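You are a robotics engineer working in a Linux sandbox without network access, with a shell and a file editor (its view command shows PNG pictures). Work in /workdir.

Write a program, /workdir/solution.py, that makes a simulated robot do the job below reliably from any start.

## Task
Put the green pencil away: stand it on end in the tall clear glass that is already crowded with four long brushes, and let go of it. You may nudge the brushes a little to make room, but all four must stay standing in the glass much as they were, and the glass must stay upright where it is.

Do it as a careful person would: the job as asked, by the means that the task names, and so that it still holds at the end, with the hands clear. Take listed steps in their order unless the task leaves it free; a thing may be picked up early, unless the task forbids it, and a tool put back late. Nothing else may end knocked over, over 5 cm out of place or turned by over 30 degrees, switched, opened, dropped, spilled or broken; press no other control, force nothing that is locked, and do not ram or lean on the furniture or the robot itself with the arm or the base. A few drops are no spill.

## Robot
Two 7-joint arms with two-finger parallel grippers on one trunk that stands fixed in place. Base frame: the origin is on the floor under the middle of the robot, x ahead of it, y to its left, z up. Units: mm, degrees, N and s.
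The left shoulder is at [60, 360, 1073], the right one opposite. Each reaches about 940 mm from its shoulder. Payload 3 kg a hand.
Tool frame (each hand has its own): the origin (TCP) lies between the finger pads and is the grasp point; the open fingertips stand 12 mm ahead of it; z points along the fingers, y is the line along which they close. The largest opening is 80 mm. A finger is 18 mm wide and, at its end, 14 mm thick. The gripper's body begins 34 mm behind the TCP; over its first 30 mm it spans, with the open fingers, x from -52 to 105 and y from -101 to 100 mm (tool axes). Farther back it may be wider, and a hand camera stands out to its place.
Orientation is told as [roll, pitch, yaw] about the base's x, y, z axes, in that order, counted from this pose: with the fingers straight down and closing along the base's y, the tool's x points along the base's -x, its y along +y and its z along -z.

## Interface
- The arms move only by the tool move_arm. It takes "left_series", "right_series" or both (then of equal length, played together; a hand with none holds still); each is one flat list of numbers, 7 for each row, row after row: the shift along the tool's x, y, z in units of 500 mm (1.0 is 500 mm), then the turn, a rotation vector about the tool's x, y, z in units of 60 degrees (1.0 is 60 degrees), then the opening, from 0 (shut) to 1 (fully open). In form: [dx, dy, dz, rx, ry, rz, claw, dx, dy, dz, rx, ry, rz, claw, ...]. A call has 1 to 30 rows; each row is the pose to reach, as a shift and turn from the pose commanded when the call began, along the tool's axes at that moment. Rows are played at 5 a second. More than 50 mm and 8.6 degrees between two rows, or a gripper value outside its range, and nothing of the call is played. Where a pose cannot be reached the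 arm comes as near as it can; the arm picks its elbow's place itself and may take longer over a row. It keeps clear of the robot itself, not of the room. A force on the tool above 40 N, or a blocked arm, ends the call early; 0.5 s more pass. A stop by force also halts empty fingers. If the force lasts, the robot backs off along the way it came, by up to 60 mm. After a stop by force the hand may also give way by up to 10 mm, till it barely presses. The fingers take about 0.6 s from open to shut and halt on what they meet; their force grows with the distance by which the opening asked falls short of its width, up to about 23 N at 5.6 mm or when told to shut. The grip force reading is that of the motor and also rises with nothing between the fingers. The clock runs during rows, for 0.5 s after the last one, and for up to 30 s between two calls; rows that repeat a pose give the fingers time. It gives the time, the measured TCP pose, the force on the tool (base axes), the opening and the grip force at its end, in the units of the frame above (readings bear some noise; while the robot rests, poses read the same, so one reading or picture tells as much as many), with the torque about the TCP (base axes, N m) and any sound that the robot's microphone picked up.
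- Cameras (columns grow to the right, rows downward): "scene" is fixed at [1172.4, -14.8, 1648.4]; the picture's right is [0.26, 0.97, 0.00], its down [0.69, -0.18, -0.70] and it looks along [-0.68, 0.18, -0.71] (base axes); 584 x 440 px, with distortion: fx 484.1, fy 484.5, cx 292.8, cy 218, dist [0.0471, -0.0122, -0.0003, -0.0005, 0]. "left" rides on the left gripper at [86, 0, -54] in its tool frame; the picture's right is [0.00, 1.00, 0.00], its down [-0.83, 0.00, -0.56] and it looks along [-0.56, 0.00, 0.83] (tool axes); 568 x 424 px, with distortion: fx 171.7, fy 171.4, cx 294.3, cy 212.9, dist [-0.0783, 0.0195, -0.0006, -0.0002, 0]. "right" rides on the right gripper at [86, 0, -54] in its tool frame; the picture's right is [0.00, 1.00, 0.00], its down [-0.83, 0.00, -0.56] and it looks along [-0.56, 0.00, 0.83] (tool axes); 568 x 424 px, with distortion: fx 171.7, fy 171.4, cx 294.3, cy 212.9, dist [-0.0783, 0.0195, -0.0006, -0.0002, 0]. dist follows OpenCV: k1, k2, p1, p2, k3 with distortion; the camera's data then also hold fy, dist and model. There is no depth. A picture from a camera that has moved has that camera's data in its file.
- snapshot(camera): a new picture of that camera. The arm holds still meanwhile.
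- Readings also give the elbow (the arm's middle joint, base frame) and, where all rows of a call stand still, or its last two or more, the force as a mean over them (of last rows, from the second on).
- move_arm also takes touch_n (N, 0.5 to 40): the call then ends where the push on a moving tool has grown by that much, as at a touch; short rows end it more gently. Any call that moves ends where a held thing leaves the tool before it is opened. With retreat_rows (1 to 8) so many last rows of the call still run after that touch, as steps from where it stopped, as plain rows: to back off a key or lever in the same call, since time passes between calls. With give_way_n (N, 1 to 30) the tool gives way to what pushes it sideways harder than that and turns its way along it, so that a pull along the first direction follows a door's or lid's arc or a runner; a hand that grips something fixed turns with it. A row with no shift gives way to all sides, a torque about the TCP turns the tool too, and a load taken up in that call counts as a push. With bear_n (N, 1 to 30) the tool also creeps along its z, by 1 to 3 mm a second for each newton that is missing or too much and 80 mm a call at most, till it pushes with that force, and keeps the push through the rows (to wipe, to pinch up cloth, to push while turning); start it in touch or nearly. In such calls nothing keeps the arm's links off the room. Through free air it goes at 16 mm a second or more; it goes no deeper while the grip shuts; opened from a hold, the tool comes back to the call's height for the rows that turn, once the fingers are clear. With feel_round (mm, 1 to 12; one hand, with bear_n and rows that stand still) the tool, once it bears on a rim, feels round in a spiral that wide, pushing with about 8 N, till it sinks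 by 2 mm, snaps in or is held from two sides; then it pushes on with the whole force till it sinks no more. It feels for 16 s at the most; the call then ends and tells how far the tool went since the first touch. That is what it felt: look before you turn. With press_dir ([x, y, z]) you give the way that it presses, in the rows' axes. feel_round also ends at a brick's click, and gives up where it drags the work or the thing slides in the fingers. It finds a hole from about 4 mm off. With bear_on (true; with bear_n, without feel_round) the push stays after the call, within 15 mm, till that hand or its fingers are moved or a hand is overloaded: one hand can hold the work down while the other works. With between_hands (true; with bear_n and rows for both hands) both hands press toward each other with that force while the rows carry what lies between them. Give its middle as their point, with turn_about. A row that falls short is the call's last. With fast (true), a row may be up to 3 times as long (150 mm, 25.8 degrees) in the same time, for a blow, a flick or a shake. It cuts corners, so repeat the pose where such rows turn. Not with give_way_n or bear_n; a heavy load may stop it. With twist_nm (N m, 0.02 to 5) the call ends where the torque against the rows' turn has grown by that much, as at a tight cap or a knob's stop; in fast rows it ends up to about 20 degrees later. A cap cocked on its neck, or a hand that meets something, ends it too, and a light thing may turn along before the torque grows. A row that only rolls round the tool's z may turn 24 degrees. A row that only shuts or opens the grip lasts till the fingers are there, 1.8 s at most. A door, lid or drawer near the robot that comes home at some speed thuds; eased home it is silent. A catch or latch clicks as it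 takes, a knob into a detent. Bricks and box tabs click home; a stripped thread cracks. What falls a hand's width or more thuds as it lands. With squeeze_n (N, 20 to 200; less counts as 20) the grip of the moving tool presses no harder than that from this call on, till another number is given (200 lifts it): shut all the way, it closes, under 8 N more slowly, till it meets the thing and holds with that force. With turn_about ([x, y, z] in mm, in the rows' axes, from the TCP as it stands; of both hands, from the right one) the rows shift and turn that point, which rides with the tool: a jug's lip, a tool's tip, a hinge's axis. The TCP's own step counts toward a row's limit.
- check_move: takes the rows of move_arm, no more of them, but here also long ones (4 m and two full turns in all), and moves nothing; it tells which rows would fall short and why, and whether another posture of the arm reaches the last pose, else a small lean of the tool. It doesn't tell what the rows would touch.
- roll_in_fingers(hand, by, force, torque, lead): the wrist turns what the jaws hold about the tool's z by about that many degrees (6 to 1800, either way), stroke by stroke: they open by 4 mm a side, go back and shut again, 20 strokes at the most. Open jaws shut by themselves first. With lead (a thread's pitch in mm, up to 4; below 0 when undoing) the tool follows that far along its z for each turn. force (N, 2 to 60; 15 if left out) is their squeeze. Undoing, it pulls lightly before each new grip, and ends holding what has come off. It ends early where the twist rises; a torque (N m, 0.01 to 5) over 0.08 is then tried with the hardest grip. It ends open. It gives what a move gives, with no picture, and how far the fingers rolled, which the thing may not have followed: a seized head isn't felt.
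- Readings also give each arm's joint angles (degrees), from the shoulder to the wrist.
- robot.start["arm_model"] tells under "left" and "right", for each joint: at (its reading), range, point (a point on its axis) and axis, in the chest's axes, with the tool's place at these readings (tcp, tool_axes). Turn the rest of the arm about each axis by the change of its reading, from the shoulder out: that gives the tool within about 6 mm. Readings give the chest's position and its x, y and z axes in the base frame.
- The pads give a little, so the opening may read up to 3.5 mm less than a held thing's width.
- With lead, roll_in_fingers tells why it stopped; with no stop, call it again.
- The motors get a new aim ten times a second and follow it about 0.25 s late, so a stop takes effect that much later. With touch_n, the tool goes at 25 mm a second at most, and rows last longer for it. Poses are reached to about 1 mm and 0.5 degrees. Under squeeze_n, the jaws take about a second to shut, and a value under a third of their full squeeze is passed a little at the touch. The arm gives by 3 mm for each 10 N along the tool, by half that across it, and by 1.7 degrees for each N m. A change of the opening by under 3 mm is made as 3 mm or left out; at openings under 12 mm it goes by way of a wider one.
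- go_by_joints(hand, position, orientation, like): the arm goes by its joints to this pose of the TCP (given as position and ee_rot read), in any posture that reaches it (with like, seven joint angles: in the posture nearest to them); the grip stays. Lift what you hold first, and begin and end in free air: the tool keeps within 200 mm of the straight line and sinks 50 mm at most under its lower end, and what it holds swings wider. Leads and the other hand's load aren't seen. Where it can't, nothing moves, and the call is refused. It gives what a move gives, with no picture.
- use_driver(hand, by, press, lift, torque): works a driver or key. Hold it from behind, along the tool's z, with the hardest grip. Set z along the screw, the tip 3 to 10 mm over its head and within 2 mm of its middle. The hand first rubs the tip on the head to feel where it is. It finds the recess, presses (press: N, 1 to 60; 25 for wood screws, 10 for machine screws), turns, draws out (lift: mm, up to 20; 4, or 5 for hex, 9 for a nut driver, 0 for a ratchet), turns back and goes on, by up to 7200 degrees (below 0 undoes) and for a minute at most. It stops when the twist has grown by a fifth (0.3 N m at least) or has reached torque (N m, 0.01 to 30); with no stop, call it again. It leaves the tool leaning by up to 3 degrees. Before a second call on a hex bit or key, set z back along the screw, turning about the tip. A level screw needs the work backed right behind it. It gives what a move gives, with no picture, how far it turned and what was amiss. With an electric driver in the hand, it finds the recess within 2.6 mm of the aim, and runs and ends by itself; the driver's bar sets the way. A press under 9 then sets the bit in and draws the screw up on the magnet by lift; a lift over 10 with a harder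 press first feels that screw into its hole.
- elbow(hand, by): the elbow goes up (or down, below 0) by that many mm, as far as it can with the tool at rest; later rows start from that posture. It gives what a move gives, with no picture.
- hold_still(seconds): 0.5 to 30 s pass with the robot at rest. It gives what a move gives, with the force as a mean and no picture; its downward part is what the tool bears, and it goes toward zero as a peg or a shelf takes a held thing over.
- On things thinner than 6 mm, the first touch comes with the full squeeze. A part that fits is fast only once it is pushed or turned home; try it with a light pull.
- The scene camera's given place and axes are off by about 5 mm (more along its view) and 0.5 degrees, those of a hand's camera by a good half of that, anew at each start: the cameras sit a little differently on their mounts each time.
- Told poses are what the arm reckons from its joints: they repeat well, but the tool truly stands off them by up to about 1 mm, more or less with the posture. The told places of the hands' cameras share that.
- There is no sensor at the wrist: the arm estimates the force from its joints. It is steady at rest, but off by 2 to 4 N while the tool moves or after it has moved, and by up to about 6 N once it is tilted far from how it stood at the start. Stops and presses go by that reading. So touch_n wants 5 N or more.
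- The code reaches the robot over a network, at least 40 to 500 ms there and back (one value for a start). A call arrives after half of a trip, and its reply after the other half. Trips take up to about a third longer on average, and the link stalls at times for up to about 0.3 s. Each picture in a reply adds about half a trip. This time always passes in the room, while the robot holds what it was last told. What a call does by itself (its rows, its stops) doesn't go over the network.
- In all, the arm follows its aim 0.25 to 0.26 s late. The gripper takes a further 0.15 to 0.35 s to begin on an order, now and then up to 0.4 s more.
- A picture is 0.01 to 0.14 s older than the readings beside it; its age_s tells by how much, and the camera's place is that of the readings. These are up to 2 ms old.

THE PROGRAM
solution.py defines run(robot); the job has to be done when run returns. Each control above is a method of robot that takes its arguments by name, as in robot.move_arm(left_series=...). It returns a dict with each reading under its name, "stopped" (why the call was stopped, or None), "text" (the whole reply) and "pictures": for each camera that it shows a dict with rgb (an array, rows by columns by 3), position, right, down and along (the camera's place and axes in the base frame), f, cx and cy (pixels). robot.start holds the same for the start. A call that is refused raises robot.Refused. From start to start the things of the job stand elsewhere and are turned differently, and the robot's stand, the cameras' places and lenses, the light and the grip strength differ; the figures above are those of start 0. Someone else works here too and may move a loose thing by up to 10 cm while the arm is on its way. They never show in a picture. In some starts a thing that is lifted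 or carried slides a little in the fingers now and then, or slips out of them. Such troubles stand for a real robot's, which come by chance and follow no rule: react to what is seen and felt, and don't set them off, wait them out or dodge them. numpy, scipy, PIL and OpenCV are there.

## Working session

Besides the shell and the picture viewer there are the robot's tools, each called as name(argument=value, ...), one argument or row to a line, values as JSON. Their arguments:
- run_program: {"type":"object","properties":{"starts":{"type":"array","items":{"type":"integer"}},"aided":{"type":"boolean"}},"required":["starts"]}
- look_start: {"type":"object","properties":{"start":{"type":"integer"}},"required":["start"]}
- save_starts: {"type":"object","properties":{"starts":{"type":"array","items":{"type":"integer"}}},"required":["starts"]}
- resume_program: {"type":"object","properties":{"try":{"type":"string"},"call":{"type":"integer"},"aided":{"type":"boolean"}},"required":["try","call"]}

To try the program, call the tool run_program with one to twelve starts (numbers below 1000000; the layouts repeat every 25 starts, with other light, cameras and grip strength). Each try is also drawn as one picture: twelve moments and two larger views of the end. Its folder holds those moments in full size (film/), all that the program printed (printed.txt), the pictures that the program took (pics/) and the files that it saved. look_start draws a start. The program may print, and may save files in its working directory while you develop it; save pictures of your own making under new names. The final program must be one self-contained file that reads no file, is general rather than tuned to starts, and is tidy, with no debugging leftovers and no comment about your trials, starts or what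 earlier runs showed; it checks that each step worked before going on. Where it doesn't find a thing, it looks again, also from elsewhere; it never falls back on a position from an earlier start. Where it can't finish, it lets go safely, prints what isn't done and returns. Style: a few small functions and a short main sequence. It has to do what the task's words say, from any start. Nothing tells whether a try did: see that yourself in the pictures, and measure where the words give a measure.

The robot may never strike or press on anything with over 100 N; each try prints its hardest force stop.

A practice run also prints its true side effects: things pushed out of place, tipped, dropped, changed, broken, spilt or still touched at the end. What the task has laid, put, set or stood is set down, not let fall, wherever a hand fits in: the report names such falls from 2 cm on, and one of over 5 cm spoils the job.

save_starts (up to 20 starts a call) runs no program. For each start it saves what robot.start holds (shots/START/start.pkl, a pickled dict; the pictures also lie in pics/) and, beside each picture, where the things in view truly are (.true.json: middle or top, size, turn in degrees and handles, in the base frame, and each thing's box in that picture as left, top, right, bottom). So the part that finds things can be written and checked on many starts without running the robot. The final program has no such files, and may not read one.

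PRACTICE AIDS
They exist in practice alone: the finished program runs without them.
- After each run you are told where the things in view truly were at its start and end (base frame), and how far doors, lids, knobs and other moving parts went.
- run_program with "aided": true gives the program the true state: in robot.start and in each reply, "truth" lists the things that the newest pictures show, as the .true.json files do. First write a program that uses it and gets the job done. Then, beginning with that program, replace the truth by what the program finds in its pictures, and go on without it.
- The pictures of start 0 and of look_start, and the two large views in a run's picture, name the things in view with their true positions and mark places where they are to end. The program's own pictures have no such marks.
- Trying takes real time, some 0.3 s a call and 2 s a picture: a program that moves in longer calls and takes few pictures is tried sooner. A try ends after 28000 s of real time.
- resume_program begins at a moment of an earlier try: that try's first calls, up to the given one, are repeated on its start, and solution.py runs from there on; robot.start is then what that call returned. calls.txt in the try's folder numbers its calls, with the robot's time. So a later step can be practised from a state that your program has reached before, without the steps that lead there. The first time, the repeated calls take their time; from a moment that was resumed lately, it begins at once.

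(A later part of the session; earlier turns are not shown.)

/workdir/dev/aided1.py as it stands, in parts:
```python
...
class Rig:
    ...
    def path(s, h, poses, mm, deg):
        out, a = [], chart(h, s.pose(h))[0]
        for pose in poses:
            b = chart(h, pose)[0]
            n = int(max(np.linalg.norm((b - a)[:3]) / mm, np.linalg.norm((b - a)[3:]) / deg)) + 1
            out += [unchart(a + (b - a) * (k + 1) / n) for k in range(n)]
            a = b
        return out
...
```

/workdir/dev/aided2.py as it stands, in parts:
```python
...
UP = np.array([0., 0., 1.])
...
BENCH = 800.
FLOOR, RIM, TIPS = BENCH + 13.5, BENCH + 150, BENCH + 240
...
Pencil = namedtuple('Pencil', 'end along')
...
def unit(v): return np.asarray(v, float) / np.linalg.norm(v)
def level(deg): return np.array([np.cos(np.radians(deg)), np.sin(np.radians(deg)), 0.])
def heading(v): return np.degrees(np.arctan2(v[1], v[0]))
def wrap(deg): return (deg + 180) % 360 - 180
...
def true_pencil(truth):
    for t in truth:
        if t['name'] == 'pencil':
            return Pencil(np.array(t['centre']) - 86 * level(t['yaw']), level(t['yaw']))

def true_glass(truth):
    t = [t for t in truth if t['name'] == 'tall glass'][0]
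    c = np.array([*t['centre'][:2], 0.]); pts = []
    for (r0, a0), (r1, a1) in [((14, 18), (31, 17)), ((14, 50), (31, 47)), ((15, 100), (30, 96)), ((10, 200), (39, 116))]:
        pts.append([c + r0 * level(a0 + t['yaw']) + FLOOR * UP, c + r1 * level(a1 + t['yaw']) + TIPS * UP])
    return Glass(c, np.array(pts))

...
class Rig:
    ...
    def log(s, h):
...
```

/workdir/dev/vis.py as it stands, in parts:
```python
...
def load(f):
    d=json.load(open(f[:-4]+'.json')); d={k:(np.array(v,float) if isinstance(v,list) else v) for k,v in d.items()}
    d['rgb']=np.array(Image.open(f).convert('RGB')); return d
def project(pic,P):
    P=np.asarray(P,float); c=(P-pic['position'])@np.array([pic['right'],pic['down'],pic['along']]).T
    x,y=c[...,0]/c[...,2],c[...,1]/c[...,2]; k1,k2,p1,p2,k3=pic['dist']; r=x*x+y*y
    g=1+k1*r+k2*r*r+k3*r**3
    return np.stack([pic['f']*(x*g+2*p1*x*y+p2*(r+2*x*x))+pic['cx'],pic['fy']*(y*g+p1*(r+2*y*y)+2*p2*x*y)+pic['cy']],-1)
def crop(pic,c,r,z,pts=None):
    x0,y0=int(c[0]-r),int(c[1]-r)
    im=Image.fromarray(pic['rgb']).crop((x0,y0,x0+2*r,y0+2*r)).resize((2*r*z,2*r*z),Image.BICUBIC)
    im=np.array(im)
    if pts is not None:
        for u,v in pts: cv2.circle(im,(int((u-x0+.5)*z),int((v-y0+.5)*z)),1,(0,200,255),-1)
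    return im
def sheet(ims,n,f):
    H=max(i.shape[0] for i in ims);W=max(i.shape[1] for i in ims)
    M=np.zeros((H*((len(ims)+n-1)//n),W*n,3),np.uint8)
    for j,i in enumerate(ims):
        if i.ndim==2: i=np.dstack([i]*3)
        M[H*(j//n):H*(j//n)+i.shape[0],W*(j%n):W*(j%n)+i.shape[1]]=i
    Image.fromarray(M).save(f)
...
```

View /tmp/s.png

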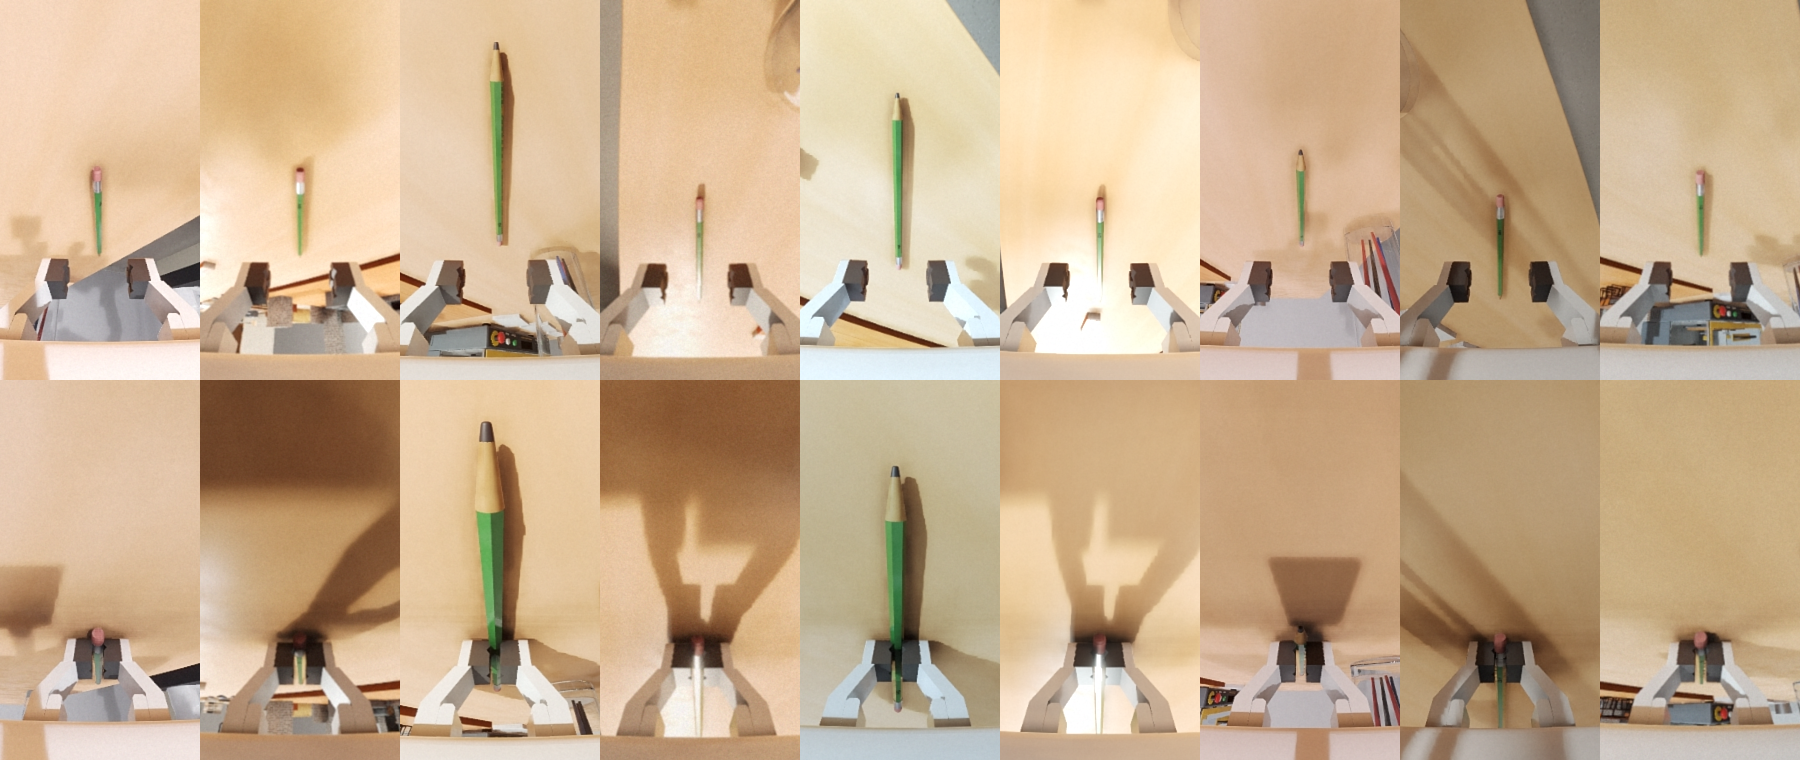

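```bash
cd /workdir && grep -E "^move|RELAY|DIRECT|PENCIL" runs/005_start10/printed.txt | sed -e 's/stopped in row.*now li/T/' -e 's/err \[[^]]*\]//' -e 's/Pencil(end=array//' -e 's/along=array//' | grep -E "aloft|carry|RELAY|DIRECT|stage|hover|lift|survey" | cut -c1-150; grep -m1 "row 5: the arm is str" runs/005_start10/calls.txt | cut -c1-300;  grep -E "^move|RELAY|DIRECT|check" runs/005_start5/printed.txt | grep -E "check|RELAY|DIRECT" | cut -c1-190 | uniq -w 80 | head
```

```text
move survey left [ 786.9  289.2 1120.7]  0.6 None [  8.  36.  -4.  59.   2.  85. -54.] est -52 692 open 80.0 t 6.2
move survey left [ 768.8  260.7 1118.5]  0.3 None [ 15.  32. -10.  66.   6.  82.  -2.] est 0 677 open 80.0 t 8.3
move survey left [ 777.9  227.6 1120.1]  0.1 None [ 20.  36. -16.  60.   9.  85.  48.] est 52 690 open 80.0 t 10.4
RELAY right ((86, 1, 0, 0, 100), False, ([752.7,  33.1, 804. ]), ([ 0.3, -1. ,  0. ])))
move aloft right [ 744.7 -168.4 1121. ]  0.3 None [  14.   30.    2.   69.   -1.   81. -102.] est -102 672 open 35.8 t 17.4
RELAY left ((86, -1, 24, 0, 100), True, ([707. , 425.5, 804. ]), ([0.5, 0.9, 0. ])))
move aloft left [ 749.8  -81.5 1120.9]  0.3 None [ 33.  43.  -6.  54.  20.  64. -41.] est -44 698 open 36.4 t 37.3
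move lift left [758.8 -86.1 843.9]  0.1 None [ 32.  60.  -2.  64.  24.  38. -50.] est -51 680 open 6.0 t 45.8
move carry left [750.1 499.4 844.6]  0.1 None [ -12.   56.   -7.   65.   22.   79. -144.] est -143 678 open 5.9 t 54.0
RELAY left ((86, -1, 0, 0, 100), False, ([782. , 375.5, 804. ]), ([0.5, 0.9, 0. ])))
move aloft left [ 750.8  502.  1120.4]  0.4 None [  -3.   29.  -12.   70.    6.   81. -134.] est -131 668 open 35.9 t 66.0
move lift left [751.  500.7 841.8]  0.1 None [  -4.   44.   -9.   89.    8.   48. -136.] est -132 618 open 6.0 t 74.8
move carry left [824.6 450.4 841.8]  0.4 None [  -2.   57.   -8.   64.    7.   59. -130.] est -126 682 open 6.0 t 76.0
RELAY left ((86, -1, 0, 0, 55), False, ([782. , 375.5, 804. ]), ([0.5, 0.9, 0. ])))
move aloft left [ 790.5  444.5 1120.6]  0.2 None [  -3.   38.   -6.   57.    4.   86. -128.] est -126 695 open 35.9 t 87.5
move lift left [826.4 447.6 841.6]  0.5 None [  -3.   58.   -5.   63.    5.   59. -128.] est -126 684 open 6.0 t 96.3
move carry left [825.2 449.9 842.5]  0.2 None [  -4.   57.   -5.   63.    5.   60. -129.] est -127 683 open 6.0 t 97.0
RELAY left ((86, 1, 0, 0, 57), False, ([782. , 375.5, 804. ]), ([0.5, 0.9, 0. ])))
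move aloft left [ 792.1  446.1 1119.8]  0.2 None [  9.  41. -29.  55.  18.  88.  46.] est 53 698 open 36.0 t 111.2
move lift left [826.3 451.2 842.2]  0.3 None [  8.  60. -24.  62.  24.  62.  44.] est 53 685 open 6.0 t 120.2
move carry left [824.8 450.5 841.7]  0.4 None [  8.  60. -24.  63.  24.  61.  43.] est 53 682 open 6.0 t 120.9
DIRECT left 0 {'way': 276, 'side': 195, 'out': 18, 'low': 8, 'gap': 14, 'room': 7, 'far': 633, 'bend': 76} 6
move aloft left [ 789.8  385.4 1120.2]  0.3 None [ 13.  38. -26.  59.  16.  86.  51.] est 58 690 open 35.9 t 130.3
move lift left [789.2 385.3 881.8]  0.5 None [ 15.  47. -23.  80.  20.  58.  48.] est 58 643 open 6.6 t 139.2
move stage left [ 788.7  257.8 1200.2]  0.2 None [-16.  42.  11.  79. 107. 104.  59.] est 59 634 open 6.6 t 146.0
move hover left [ 788.1  256.9 1126.9]  0.4 None [-11.  38.   3.  80.  87.  91.  58.] est 57 628 open 6.6 t 148.4
move survey left [ 787.2  289.6 1119.7]  0.3 None [ 15.  36. -15.  60.   9.  85. -56.] est -53 690 open 14.6 t 166.1
move survey left [ 768.5  259.1 1119.8]  0.4 None [ 22.  33. -21.  66.  12.  83.  -5.] est 0 678 open 14.6 t 168.1
move survey left [ 778.1  228.6 1120.4]  0.3 None [ 26.  38. -27.  59.  16.  86.  46.] est 53 690 open 14.6 t 170.1
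   check 15 every row is in reach
RELAY right ((86, -1, 12, 0, 46), True, Pencil(end=array([ 739.2, -239.2,  804. ]), along=array([ 0.7, -0.7,  0. ])))
   check 16 right hand would fall short: row 10, 11, 12, 13, 14, 15, 16 (row 10: joint 7 at its end (1 is at the shoulder); short by 5.0 mm and 44.0 degrees; another posture of the arm reach
   check 15 right hand would fall short: row 10, 11, 12, 13, 14, 15 (row 10: joint 2, 7 at its end (1 is at the shoulder); short by 7.0 mm and 41.0 degrees; another posture of the arm reache
   check 10 every row is in reach
RELAY right ((86, 1, 0, 0, 78), False, Pencil(end=array([ 764.2, -239.2,  804. ]), along=array([ 0.7, -0.7,  0. ])))
   check 12 every row is in reach
DIRECT right 0 {'way': 78, 'side': 345, 'out': 18, 'low': 8, 'gap': 17, 'room': 7, 'far': 602, 'bend': 59} 6
```

```bash
cd /workdir && python - <<'E'
import pickle,numpy as np
s=pickle.load(open('shots/0/start.pkl','rb'))
m=s['arm_model']['left']
print(m.keys() if isinstance(m,dict) else type(m))
import pprint; pprint.pprint(m,width=200,compact=True)
print([k for k in s.keys()])
E
```

```text
dict_keys(['at', 'range', 'point', 'axis', 'slides', 'tcp', 'tool_axes'])
{'at': [1.24, -29.35, 4.12, 127.35, 2.04, 81.96, 4.54],
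 'axis': [[0.0, 0.0, -1.0], [0.0216, 0.9998, 0.0], [0.49, -0.0106, -0.8717], [0.0842, 0.9958, 0.0352], [-0.987, 0.0785, 0.1403], [0.0793, 0.9969, 0.0], [0.0004, 0.0, 1.0]],
 'point': [[60.0, 360.0, 0.0], [60.0, 360.0, 0.0], [-94.8, 363.3, 275.4], [-23.3, 355.9, 315.8], [367.0, 321.9, 343.5], [367.0, 321.9, 343.5], [454.7, 314.9, 236.5]],
 'range': [[-164.0, 164.0], [-99.0, 99.0], [-164.0, 164.0], [6.0, 174.0], [-164.0, 164.0], [-33.0, 179.0], [-209.0, 119.0]],
 'slides': [False, False, False, False, False, False, False],
 'tcp': [454.7, 314.9, 136.5],
 'tool_axes': [[-1.0, 0.0001, 0.0004], [0.0001, 1.0, 0.0], [-0.0004, 0.0, -1.0]]}
['stopped', 'text', 't', 'left_position', 'left_ee_rot', 'left_contact_force', 'left_wrist_torque', 'left_opening', 'left_finger_force', 'left_joint angles', 'left_elbow', 'right_position', 'right_ee_rot', 'right_contact_force', 'right_wrist_torque', 'right_opening', 'right_finger_force', 'right_joint angles', 'right_elbow', 'chest position', 'chest axes', 'pictures', 'arm_model']
```

```bash
cd /workdir && cat > /tmp/a.py <<'E'
import sys; sys.path.insert(0,'dev')
from vis import *
L={i:pickle.load(open(f'runs/005_start{i}/log.pkl','rb')) for i in range(12)}
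ims=[]
for i in (0,4,7):
  for n in ('survey','final'):
    for e in [e for e in L[i] if e['name']==n]:
        g=[t for t in e['truth'] if t['name']=='tall glass'][0]['centre']
        c=project(e['pic'],[g[0],g[1],950])
        ims.append(crop(e['pic'],c+[0,10],75,2))
sheet(ims,6,'/tmp/s.png')
E
python /tmp/a.py
```

```text
(no output)
```

View /tmp/s.png

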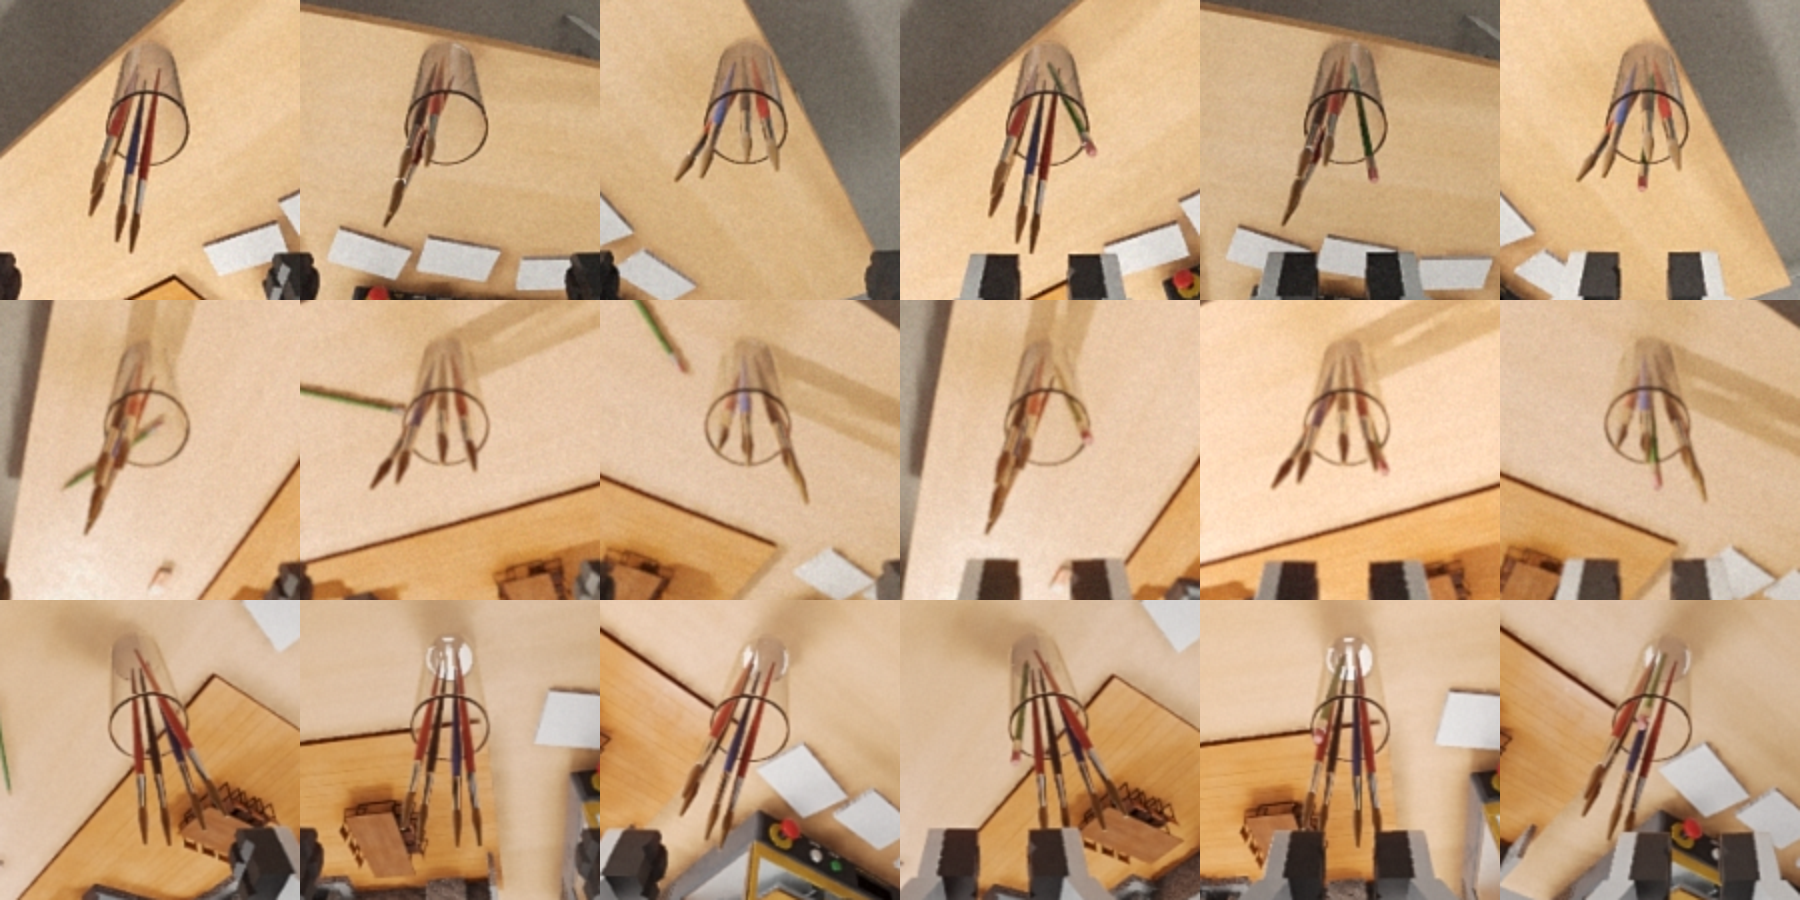

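```bash
cd /workdir && cat > dev/see.py <<'E'
import numpy as np, cv2
from scipy import ndimage
from aided2 import *

def project(picture, points):
    q = (points - picture['position']) @ np.array([picture['right'], picture['down'], picture['along']]).T
    x, y = np.moveaxis(q[..., :2] / np.maximum(q[..., 2:], 1), -1, 0)
    k1, k2, p1, p2, k3 = picture['dist']
    r = np.minimum(x * x + y * y, 5)
    gain = 1 + r * (k1 + r * (k2 + r * k3)) + 2 * (p1 * y + p2 * x)
    return picture['fy'] * (y * gain + p1 * r) + picture['cy'], picture['f'] * (x * gain + p2 * r) + picture['cx']

def sample(picture, image, points):
    return ndimage.map_coordinates(image, project(picture, points), order=1)

def channels(picture):
    return np.log(np.moveaxis(np.asarray(picture['rgb'], np.float32), 2, 0) + 8)

def plane(low, high, z, step):
    x, y = np.mgrid[low[0]:high[0]:step, low[1]:high[1]:step]
    return np.dstack([x, y, np.full(x.shape, z)])

def rim_map(picture, grid):
    light = sample(picture, channels(picture)[1], grid)
    step = grid[1, 0, 0] - grid[0, 0, 0]
    def at(r, a): return np.roll(light, -np.round(r * level(a)[:2] / step).astype(int), (0, 1))
    return np.mean([np.clip((np.minimum(at(25, a), at(37, a)) - at(31, a)) / .15, 0, 1) * (at(31, a) > 1) for a in range(0, 360, 10)], axis=0)

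def find_rim(pictures, low, high, step):
    grid = plane(low, high, RIM, step)
    score = ndimage.gaussian_filter(np.mean([rim_map(p, grid) for p in pictures], axis=0), 1 / step)
    best = np.unravel_index(score.argmax(), score.shape)
    other = score[np.linalg.norm(grid - grid[best], axis=2) > 15].max()
    return grid[best] * (1, 1, 0), score[best], other
E
cat > /tmp/a.py <<'E'
import sys,time; sys.path.insert(0,'dev')
from vis import load,pickle,json,glob
from see import *
np.set_printoptions(suppress=True,precision=1)
L={i:pickle.load(open(f'runs/005_start{i}/log.pkl','rb')) for i in range(12)}
def G(truth): return np.array([t for t in truth if t['name']=='tall glass'][0]['centre'][:2])
for i in L:
    g=G(L[i][2]['truth']); t=time.time()
    c,s,o=find_rim([L[i][2]['pic']],(500,-550),(1000,700),2); t=time.time()-t
    sv=[e['pic'] for e in L[i] if e['name']=='survey']
    c2,s2,o2=find_rim(sv,g-70,g+70,1)
    each=[find_rim([p],(500,-550),(1000,700),2) for p in sv]
    print(i,'scene',c[:2]-g,round(s,2),round(o,2),'survey',c2[:2]-g,round(s2,2),round(o2,2),[ (int(np.abs(e[0][:2]-g).max()),round(float(e[1]),2),round(float(e[2]),2)) for e in each],round(t,2))
for i in range(15):
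    f=glob.glob(f'shots/{i}/pics/*scene.png')[0]
    s=pickle.load(open(f'shots/{i}/start.pkl','rb'))
    tr=json.load(open(f[:-4]+'.true.json')); tr=tr if isinstance(tr,list) else tr.get('things',tr)
    try: g=G(tr)
    except Exception as e: print(i,'no glass'); continue
    c,sc,o=find_rim([s['pictures']['scene']],(500,-550),(1000,700),2)
    print(i,c[:2]-g,round(sc,2),round(o,2),end=' | ')
E
python /tmp/a.py
```

```text
0 scene [ 3. -8.] 0.64 0.31 survey [ 0. -5.] 0.46 0.23 [(3, 0.59, 0.34), (6, 0.6, 0.41), (4, 0.73, 0.32)] 0.09
1 scene [-5.  8.] 0.46 0.3 survey [ 1. -1.] 0.59 0.23 [(2, 0.63, 0.48), (2, 0.58, 0.37), (3, 0.59, 0.38)] 0.04
2 scene [ 2. -7.] 0.61 0.3 survey [ 1. -3.] 0.45 0.22 [(5, 0.69, 0.54), (3, 0.58, 0.36), (4, 0.62, 0.41)] 0.04
3 scene [-6. -1.] 0.55 0.36 survey [-2.  0.] 0.45 0.23 [(3, 0.54, 0.49), (2, 0.61, 0.42), (2, 0.54, 0.42)] 0.04
4 scene [-16.  10.] 0.63 0.31 survey [-3. -2.] 0.48 0.2 [(4, 0.67, 0.49), (2, 0.57, 0.38), (4, 0.61, 0.35)] 0.04
5 scene [-2.  9.] 0.66 0.31 survey [-4. -2.] 0.51 0.24 [(3, 0.65, 0.43), (4, 0.71, 0.42), (4, 0.59, 0.5)] 0.04
6 scene [2. 5.] 0.63 0.3 survey [-2.  0.] 0.58 0.22 [(2, 0.56, 0.47), (2, 0.61, 0.48), (2, 0.63, 0.36)] 0.04
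7 scene [ 9. -4.] 0.66 0.29 survey [-2.  0.] 0.44 0.26 [(3, 0.49, 0.49), (3, 0.48, 0.42), (2, 0.56, 0.41)] 0.04
8 scene [10.  8.] 0.7 0.33 survey [-2.  1.] 0.55 0.22 [(2, 0.52, 0.45), (2, 0.6, 0.37), (2, 0.61, 0.39)] 0.04
9 scene [ 9. -5.] 0.52 0.3 survey [-3. -1.] 0.55 0.22 [(3, 0.61, 0.34), (3, 0.63, 0.45), (3, 0.62, 0.49)] 0.04
10 scene [-2. -9.] 0.57 0.32 survey [-1. -3.] 0.59 0.22 [(3, 0.64, 0.48), (3, 0.58, 0.49), (3, 0.66, 0.29)] 0.04
11 scene [-7. -1.] 0.41 0.26 survey [0. 0.] 0.58 0.22 [(1, 0.5, 0.45), (1, 0.52, 0.43), (1, 0.58, 0.34)] 0.04
0 [ 3. -8.] 0.64 0.32 | 1 [-5.  8.] 0.47 0.3 | 2 [ 2. -7.] 0.6 0.3 | 3 [-6. -1.] 0.54 0.35 | 4 [-16.  10.] 0.62 0.3 | 5 [-2.  9.] 0.66 0.32 | 6 [2. 5.] 0.62 0.31 | 7 [ 9. -4.] 0.65 0.28 | 8 [10.  8.] 0.71 0.32 | 9 [ 9. -5.] 0.51 0.3 | 10 [-2. -9.] 0.57 0.33 | 11 [-7. -1.] 0.41 0.26 | 12 [ 4. 14.] 0.4 0.35 | 13 [  7. -13.] 0.42 0.28 | 14 [ 6. -6.] 0.4 0.31 | 
```

```bash
cd /workdir && cat >> dev/see.py <<'E'

def darkness(picture):
    light = ndimage.gaussian_filter(channels(picture)[1], .5)
    return np.clip((ndimage.grey_closing(light, 15) - light) / .6, 0, 1)

def fit_brushes(pictures, centre, mix=.5):
    feet = plane((-24, -24), (25, 25), FLOOR, 4).reshape(-1, 3)
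    feet = feet[np.hypot(*feet.T[:2]) < 25]
    rests = np.array([23.5 * level(a) + RIM * UP for a in range(0, 360, 4)])
    lines = np.array([[foot, foot + (rest - foot) * (TIPS - FLOOR) / (RIM - FLOOR)] for foot in feet for rest in rests]) + centre
    points = lines[:, :1] + np.linspace(.25, .95, 24)[:, None] * (lines[:, 1:] - lines[:, :1])
    seen = np.array([sample(p, darkness(p), points) for p in pictures])
    score = (mix * seen.min(0) + (1 - mix) * seen.mean(0)).mean(1)
    found = []
    for _ in range(6):
        best = score.argmax()
        found.append((lines[best], score[best]))
        score[np.linalg.norm(points - points[best], axis=2)[:, 8:].min(1) < 6] = 0
    return found

def aligned(pictures, near):
    fits = [find_rim([p], near - 25, near + 25, .5)[0] for p in pictures]
    centre = np.mean(fits, axis=0)
    return centre, [dict(p, position=p['position'] + centre - c) for p, c in zip(pictures, fits)]
E
cat > /tmp/a.py <<'E'
import sys,time; sys.path.insert(0,'dev')
from vis import load,pickle,json,glob
from see import *
np.set_printoptions(suppress=True,precision=1,linewidth=200)
L={i:pickle.load(open(f'runs/005_start{i}/log.pkl','rb')) for i in range(12)}
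for i in L:
    tg=true_glass(L[i][2]['truth'])
    sv=[e['pic'] for e in L[i] if e['name']=='survey']
    c,sv=aligned(sv,tg.centre)
    f=fit_brushes(sv,c)
    err=[]
    for b in tg.brushes-tg.centre:
        d=[np.linalg.norm(l-c-b,axis=1) for l,s in f[:4]]
        err.append(min(d,key=lambda e:e[1]).round().astype(int).tolist())
    print(i,(c-tg.centre)[:2],np.round([s*100 for l,s in f]).astype(int),err)
E
python /tmp/a.py
```

```text
0 [1.2 4.8] [61 58 47 46 41 40] [[35, 22], [23, 12], [11, 5], [22, 18]]
1 [ 5.5 -8.2] [67 58 55 41 38 30] [[32, 17], [26, 9], [2, 1], [14, 5]]
2 [ 0.7 -0.3] [87 81 72 58 48 39] [[5, 8], [3, 8], [9, 7], [13, 5]]
3 [-1.7 12. ] [81 59 59 46 39 36] [[18, 11], [11, 5], [11, 5], [28, 14]]
4 [ 5.3 -0.3] [57 47 35 33 33 32] [[17, 18], [16, 9], [13, 11], [8, 22]]
5 [ 5.8 -8.3] [51 46 37 32 32 28] [[22, 11], [15, 5], [4, 14], [33, 8]]
6 [-5.3  4.8] [96 67 50 39 36 35] [[26, 16], [13, 13], [7, 4], [13, 12]]
7 [-5.8  3.5] [69 42 39 34 30 30] [[7, 8], [10, 10], [11, 11], [29, 11]]
8 [ 1.  -4.7] [66 58 56 41 38 38] [[9, 10], [6, 8], [6, 6], [14, 10]]
9 [ 8.3 -5.7] [35 31 27 25 23 22] [[30, 25], [31, 11], [20, 9], [15, 9]]
10 [ 5.7 -4.8] [80 80 55 46 44 39] [[18, 23], [11, 8], [13, 3], [17, 18]]
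11 [-5.2 -5.8] [93 43 42 34 32 32] [[10, 15], [20, 14], [9, 5], [11, 11]]
```

```bash
cd /workdir && sed -i 's/near - 25, near + 25, .5/near - 60, near + 60, .5/' dev/see.py && python /tmp/a.py
```

```text
0 [-0.3 -4. ] [86 85 82 71 52 46] [[3, 1], [5, 3], [3, 2], [3, 1]]
1 [ 1.2 -1.5] [96 90 90 86 42 38] [[2, 2], [6, 2], [6, 2], [6, 2]]
2 [ 0.8 -2.8] [94 94 94 92 51 45] [[2, 4], [5, 3], [4, 2], [5, 2]]
3 [-1.3  0.7] [99 98 95 92 40 37] [[1, 2], [3, 1], [2, 1], [3, 2]]
4 [-2.2 -2.5] [75 72 64 62 41 40] [[6, 5], [4, 1], [4, 4], [3, 2]]
5 [-3.5 -0.7] [93 70 68 64 43 41] [[5, 2], [6, 3], [4, 2], [5, 4]]
6 [-2.2  0. ] [98 98 98 93 43 41] [[4, 3], [5, 4], [2, 2], [1, 1]]
7 [-2.  0.] [94 92 89 83 45 43] [[4, 2], [3, 1], [3, 2], [2, 2]]
8 [-2.2  0.8] [78 74 70 59 44 41] [[1, 2], [2, 2], [4, 3], [7, 4]]
9 [-2.7 -0.2] [93 79 78 69 43 34] [[1, 1], [2, 0], [3, 2], [7, 4]]
10 [-1.5 -2.7] [98 98 89 82 48 45] [[2, 3], [4, 3], [2, 2], [4, 1]]
11 [0.2 0. ] [99 97 96 92 39 37] [[4, 2], [6, 2], [3, 1], [4, 2]]
```

```bash
cd /workdir && cat > /tmp/a.py <<'E'
import sys,time; sys.path.insert(0,'dev')
from vis import load,pickle,json,glob,sheet
from see import *
np.set_printoptions(suppress=True,precision=1,linewidth=200)
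L={i:pickle.load(open(f'runs/005_start{i}/log.pkl','rb')) for i in range(12)}
ims=[]
for i in L:
    row=[]
    for n,k in (('scene',0),('aloft',-1),('pre',-1),('pre',0)):
        e=[e for e in L[i] if e['name']==n][k]; p=true_pencil(e['truth'])
        if p is None: row.append(np.zeros((100,440,3),np.uint8)); continue
        w,s=np.mgrid[-25:25:.5,-24:196:.5]
        P=p.end+s[...,None]*p.along+w[...,None]*np.cross(UP,p.along)
        im=np.dstack([sample(e['pic'],e['pic']['rgb'][...,c],P) for c in range(3)])
        for m in (0,20,150,172): im[:8,2*(m+24)]=(0,0,255)
        row.append(im)
    ims+=row
sheet(ims,4,'/tmp/s.png')
E
python /tmp/a.py
```

```text
(no output)
```

View /tmp/s.png

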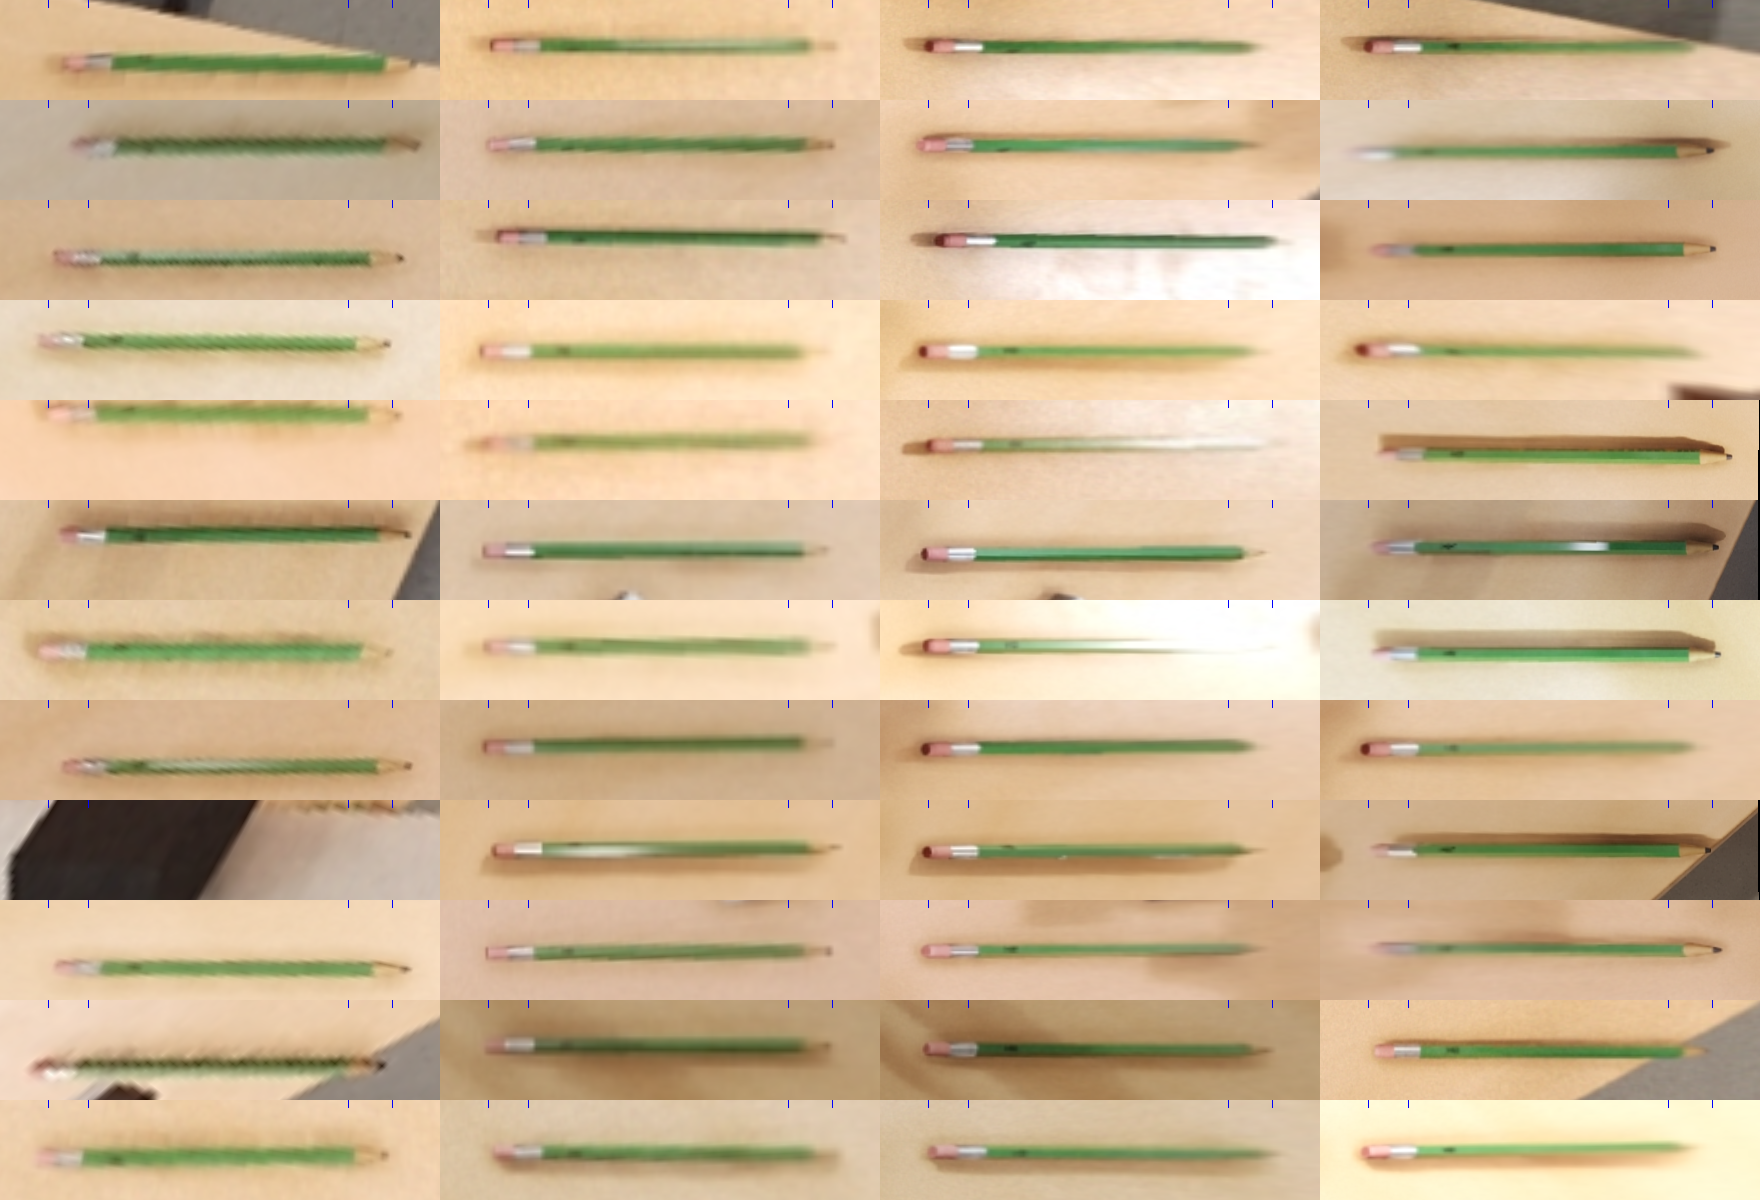

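```bash
cd /workdir && cat >> dev/see.py <<'E'

GREEN = (24., 158.)
AREA = (500, -600), (1000, 700)

def greenness(picture):
    red, green, blue = channels(picture)
    return green - .7 * red - .3 * blue

def green_lines(picture, points, across):
    image = greenness(picture)
    middle, one, other = (sample(picture, image, points + w * across) for w in (0, -9, 9))
    return np.clip((middle - np.maximum(one, other)) / .15, 0, 1)

def find_pencil(picture, debug=False):
    grid = plane(*AREA, BENCH + 4, 2)
    green = sample(picture, greenness(picture), grid)
    ridge = np.clip((green - ndimage.grey_opening(green, 9)) / .2, 0, 1).astype(np.float32)
    u, v = np.mgrid[-70:71:2, -70:71:2]
    best = []
    for a in range(0, 180, 3):
        s, w = (np.abs(u * d[0] + v * d[1]) for d in (level(a), level(a + 90)))
        line, flank = (s < 66) & (w < 2.5), (s < 66) & (w > 8) & (w < 13)
        score = cv2.filter2D(ridge, -1, line / line.sum() - flank / flank.sum())
        best.append((score.max(), a, grid.reshape(-1, 3)[score.argmax()]))
    score, a, centre = max(best, key=lambda b: b[0])
    s, w = np.mgrid[-100:100, -8:9]
    strip = centre + s[..., None] * level(a) + w[..., None] * level(a + 90)
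    green = sample(picture, greenness(picture), strip)
    green = np.maximum(green - np.median(green[:, [0, -1]]), 0)
    profile = ndimage.gaussian_filter1d(green[:, 5:-5].mean(1), 1.5)
    body = np.flatnonzero(profile > .5 * np.median(profile[40:160]))
    body = max(np.split(body, np.flatnonzero(np.diff(body) > 30) + 1), key=len)
    weight = green[body] ** 2
    slope, offset = np.polyfit(s[body].ravel(), w[body].ravel(), 1, w=np.sqrt(weight.ravel()))
    ends = [centre + e * level(a) + (offset + slope * e) * level(a + 90) for e in (s[body[0], 0], s[body[-1], 0])]
    along = unit(ends[1] - ends[0])
    _, g, b = channels(picture)
    pale = [sample(picture, b - g, end + way * np.arange(4, 19)[:, None] * along).mean() for end, way in zip(ends, (-1, 1))]
    if pale[1] > pale[0]: along = -along
    length = np.linalg.norm(ends[1] - ends[0])
    return Pencil(np.mean(ends, axis=0) - np.mean(GREEN) * along, along), score, length, abs(pale[0] - pale[1]), np.median(profile[40:160])
E
cat > /tmp/a.py <<'E'
import sys,time; sys.path.insert(0,'dev')
from vis import load,pickle,json,glob,sheet
from see import *
np.set_printoptions(suppress=True,precision=1,linewidth=200)
L={i:pickle.load(open(f'runs/005_start{i}/log.pkl','rb')) for i in range(12)}
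for i in L:
    out=[]
    for e in L[i]:
        if e['name'] not in ('scene','aloft','final','seat'): continue
        p=true_pencil(e['truth']); t=time.time()
        f,sc,ln,pale,g=find_pencil(e['pic'])
        if e['name'] in ('final','seat') or p is None: out.append(f"[{e['name'][0]} {sc:.2f} {ln:.0f} g{g:.2f}]"); continue
        d=f.end-p.end
        out.append(f"{e['name'][0]} {sc:.2f} L{ln:.0f} p{pale:.2f} g{g:.2f} e({d@p.along:.0f},{d@np.cross(UP,p.along):.0f},{wrap(heading(f.along)-heading(p.along)):.0f})")
    print(i,' | '.join(out[:4]+out[-4:]))
print(time.time()-t)
E
python /tmp/a.py
```

```text
0 s 0.98 L134 p0.17 g0.38 e(9,6,0) | a 0.92 L130 p0.17 g0.25 e(0,-2,0) | s 0.99 L134 p0.24 g0.37 e(9,5,1) | a 0.86 L135 p0.14 g0.16 e(2,-3,0) | [s 0.58 162 g0.09] | [f 0.47 199 g0.07] | [f 0.63 116 g0.10] | [f 0.21 142 g0.03]
1 s 0.95 L131 p0.27 g0.22 e(10,-2,-0) | a 0.93 L133 p0.25 g0.23 e(-3,1,-0) | s 0.97 L132 p0.30 g0.25 e(11,-4,1) | a 0.98 L132 p0.29 g0.30 e(-1,-3,-0) | [s 0.37 199 g0.05] | [f 0.40 130 g0.07] | [f 0.54 163 g0.09] | [f 0.49 199 g0.05]
2 s 0.95 L133 p0.24 g0.22 e(3,5,-0) | a 0.98 L133 p0.21 g0.26 e(0,-1,-0) | s 0.98 L132 p0.27 g0.33 e(2,3,0) | a 0.98 L132 p0.25 g0.29 e(-0,-2,-0) | [s 0.49 199 g0.06] | [f 0.39 138 g0.06] | [f 0.56 117 g0.06] | [f 0.33 119 g0.04]
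3 s 0.97 L134 p0.21 g0.26 e(-5,-5,1) | a 0.89 L131 p0.16 g0.18 e(-4,-1,0) | s 0.97 L133 p0.22 g0.27 e(-5,-4,0) | a 0.97 L133 p0.20 g0.24 e(2,-1,0) | [s 0.91 155 g0.19] | [f 0.69 199 g0.12] | [f 0.55 199 g0.05] | [f 0.65 199 g0.12]
4 s 0.98 L133 p0.19 g0.27 e(0,-18,0) | a 0.97 L134 p0.19 g0.27 e(7,4,0) | s 0.94 L136 p0.16 g0.19 e(-13,-11,-0) | a 0.78 L132 p0.06 g0.15 e(-2,-3,-1) | [s 0.63 97 g0.15] | [f 0.13 184 g0.01] | [f 0.20 194 g0.04] | [f 0.35 107 g0.03]
5 s 0.98 L133 p0.35 g0.38 e(6,-8,-0) | a 0.79 L90 p0.25 g0.26 e(24,0,-0) | s 0.98 L132 p0.16 g0.27 e(-7,6,-0) | a 0.70 L136 p0.08 g0.09 e(-1,-2,1) | [s 0.28 161 g0.05] | [f 0.29 17 g0.00] | [f 0.31 55 g0.00] | [f 0.44 163 g0.08]
6 s 0.97 L135 p0.22 g0.32 e(-3,0,0) | a 0.98 L133 p0.24 g0.27 e(1,2,0) | s 0.97 L134 p0.23 g0.34 e(-3,4,-0) | a 0.95 L133 p0.14 g0.19 e(-1,-2,0) | [s 0.97 166 g0.29] | [f 0.60 199 g0.10] | [f 0.51 199 g0.07] | [f 0.79 102 g0.28]
7 s 0.86 L134 p0.26 g0.19 e(6,9,-0) | a 0.92 L131 p0.18 g0.21 e(-2,-1,-0) | s 0.98 L133 p0.31 g0.36 e(5,11,-1) | a 0.97 L131 p0.21 g0.25 e(-2,-0,-1) | [s 0.78 111 g0.19] | [f 0.68 199 g0.11] | [f 0.45 199 g0.06] | [f 0.48 199 g0.04]
8 s 0.42 L199 p0.20 g0.06 e(330,-415,127) | a 0.98 L132 p0.33 g0.30 e(-3,1,0) | s 0.93 L124 p0.18 g0.26 e(-11,5,-0) | a 0.98 L131 p0.20 g0.27 e(4,-0,-0) | [s 0.40 195 g0.07] | [f 0.18 81 g0.04] | [f 0.39 80 g0.09] | [f 0.68 97 g0.19]
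9 s 0.95 L133 p0.22 g0.26 e(4,9,0) | a 0.93 L131 p0.20 g0.26 e(1,-1,0) | s 0.08 L141 p0.15 g0.02 e(504,39,-164) | a 0.97 L131 p0.21 g0.22 e(-2,2,-1) | [s 0.06 85 g0.03] | [f 0.28 114 g0.04] | [f 0.45 13 g0.00] | [f 0.56 179 g0.10]
10 s 0.89 L133 p0.20 g0.18 e(-8,9,-0) | a 0.95 L131 p0.13 g0.23 e(2,0,0) | s 0.91 L132 p0.34 g0.19 e(-9,9,-0) | a 0.96 L135 p0.08 g0.31 e(-4,4,0) | [s 0.53 199 g0.04] | [f 0.66 199 g0.11] | [f 0.48 199 g0.05] | [f 0.41 89 g0.05]
11 s 0.96 L133 p0.25 g0.32 e(-6,4,-1) | a 0.28 L148 p0.03 g0.05 e(509,384,33) | s 0.95 L133 p0.25 g0.33 e(-5,3,0) | a 0.94 L132 p0.21 g0.23 e(4,-0,0) | [s 0.34 114 g0.04] | [f 0.60 199 g0.10] | [f 0.39 98 g0.01] | [f 0.81 108 g0.23]
0.33977603912353516
```

```bash
cd /workdir && cat > /tmp/a.py <<'E'
import sys,time; sys.path.insert(0,'dev')
from vis import load,pickle,json,glob,sheet,crop
import vis
from see import *
np.set_printoptions(suppress=True,precision=1,linewidth=200)
L={i:pickle.load(open(f'runs/005_start{i}/log.pkl','rb')) for i in range(12)}
ims=[]
for i in L:
    for e in L[i]:
        if e['name'] not in ('scene','aloft'): continue
        p=true_pencil(e['truth'])
        if p is None: continue
        f,sc,ln,pale,g=find_pencil(e['pic'])
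        if sc<.75 or not 126<ln<140 or pale<.1 or f.along@p.along<.99:
            print(i,e['name'],round(sc,2),round(ln),round(pale,2),round(f.along@p.along,2))
            ims.append(crop(e['pic'],vis.project(e['pic'],p.end+86*p.along),60,3))
sheet(ims,5,'/tmp/s.png')
E
python /tmp/a.py
```

```text
2 scene 0.81 199 0.11 0.88
2 scene 0.81 199 0.1 0.88
4 aloft 0.78 132 0.06 1.0
5 aloft 0.79 90 0.25 1.0
5 aloft 0.7 136 0.08 1.0
8 scene 0.42 199 0.2 -0.6
8 scene 0.93 124 0.18 1.0
8 scene 0.66 128 0.14 -1.0
8 scene 0.98 133 0.0 -1.0
8 scene 0.98 133 0.01 -1.0
9 scene 0.08 141 0.15 -0.96
10 aloft 0.96 135 0.08 1.0
10 scene 0.72 154 0.15 0.92
10 scene 0.37 85 0.28 0.9
10 scene 0.35 84 0.2 0.91
10 aloft 0.74 136 0.27 1.0
10 scene 0.36 82 0.24 0.9
11 aloft 0.28 148 0.03 0.84
```

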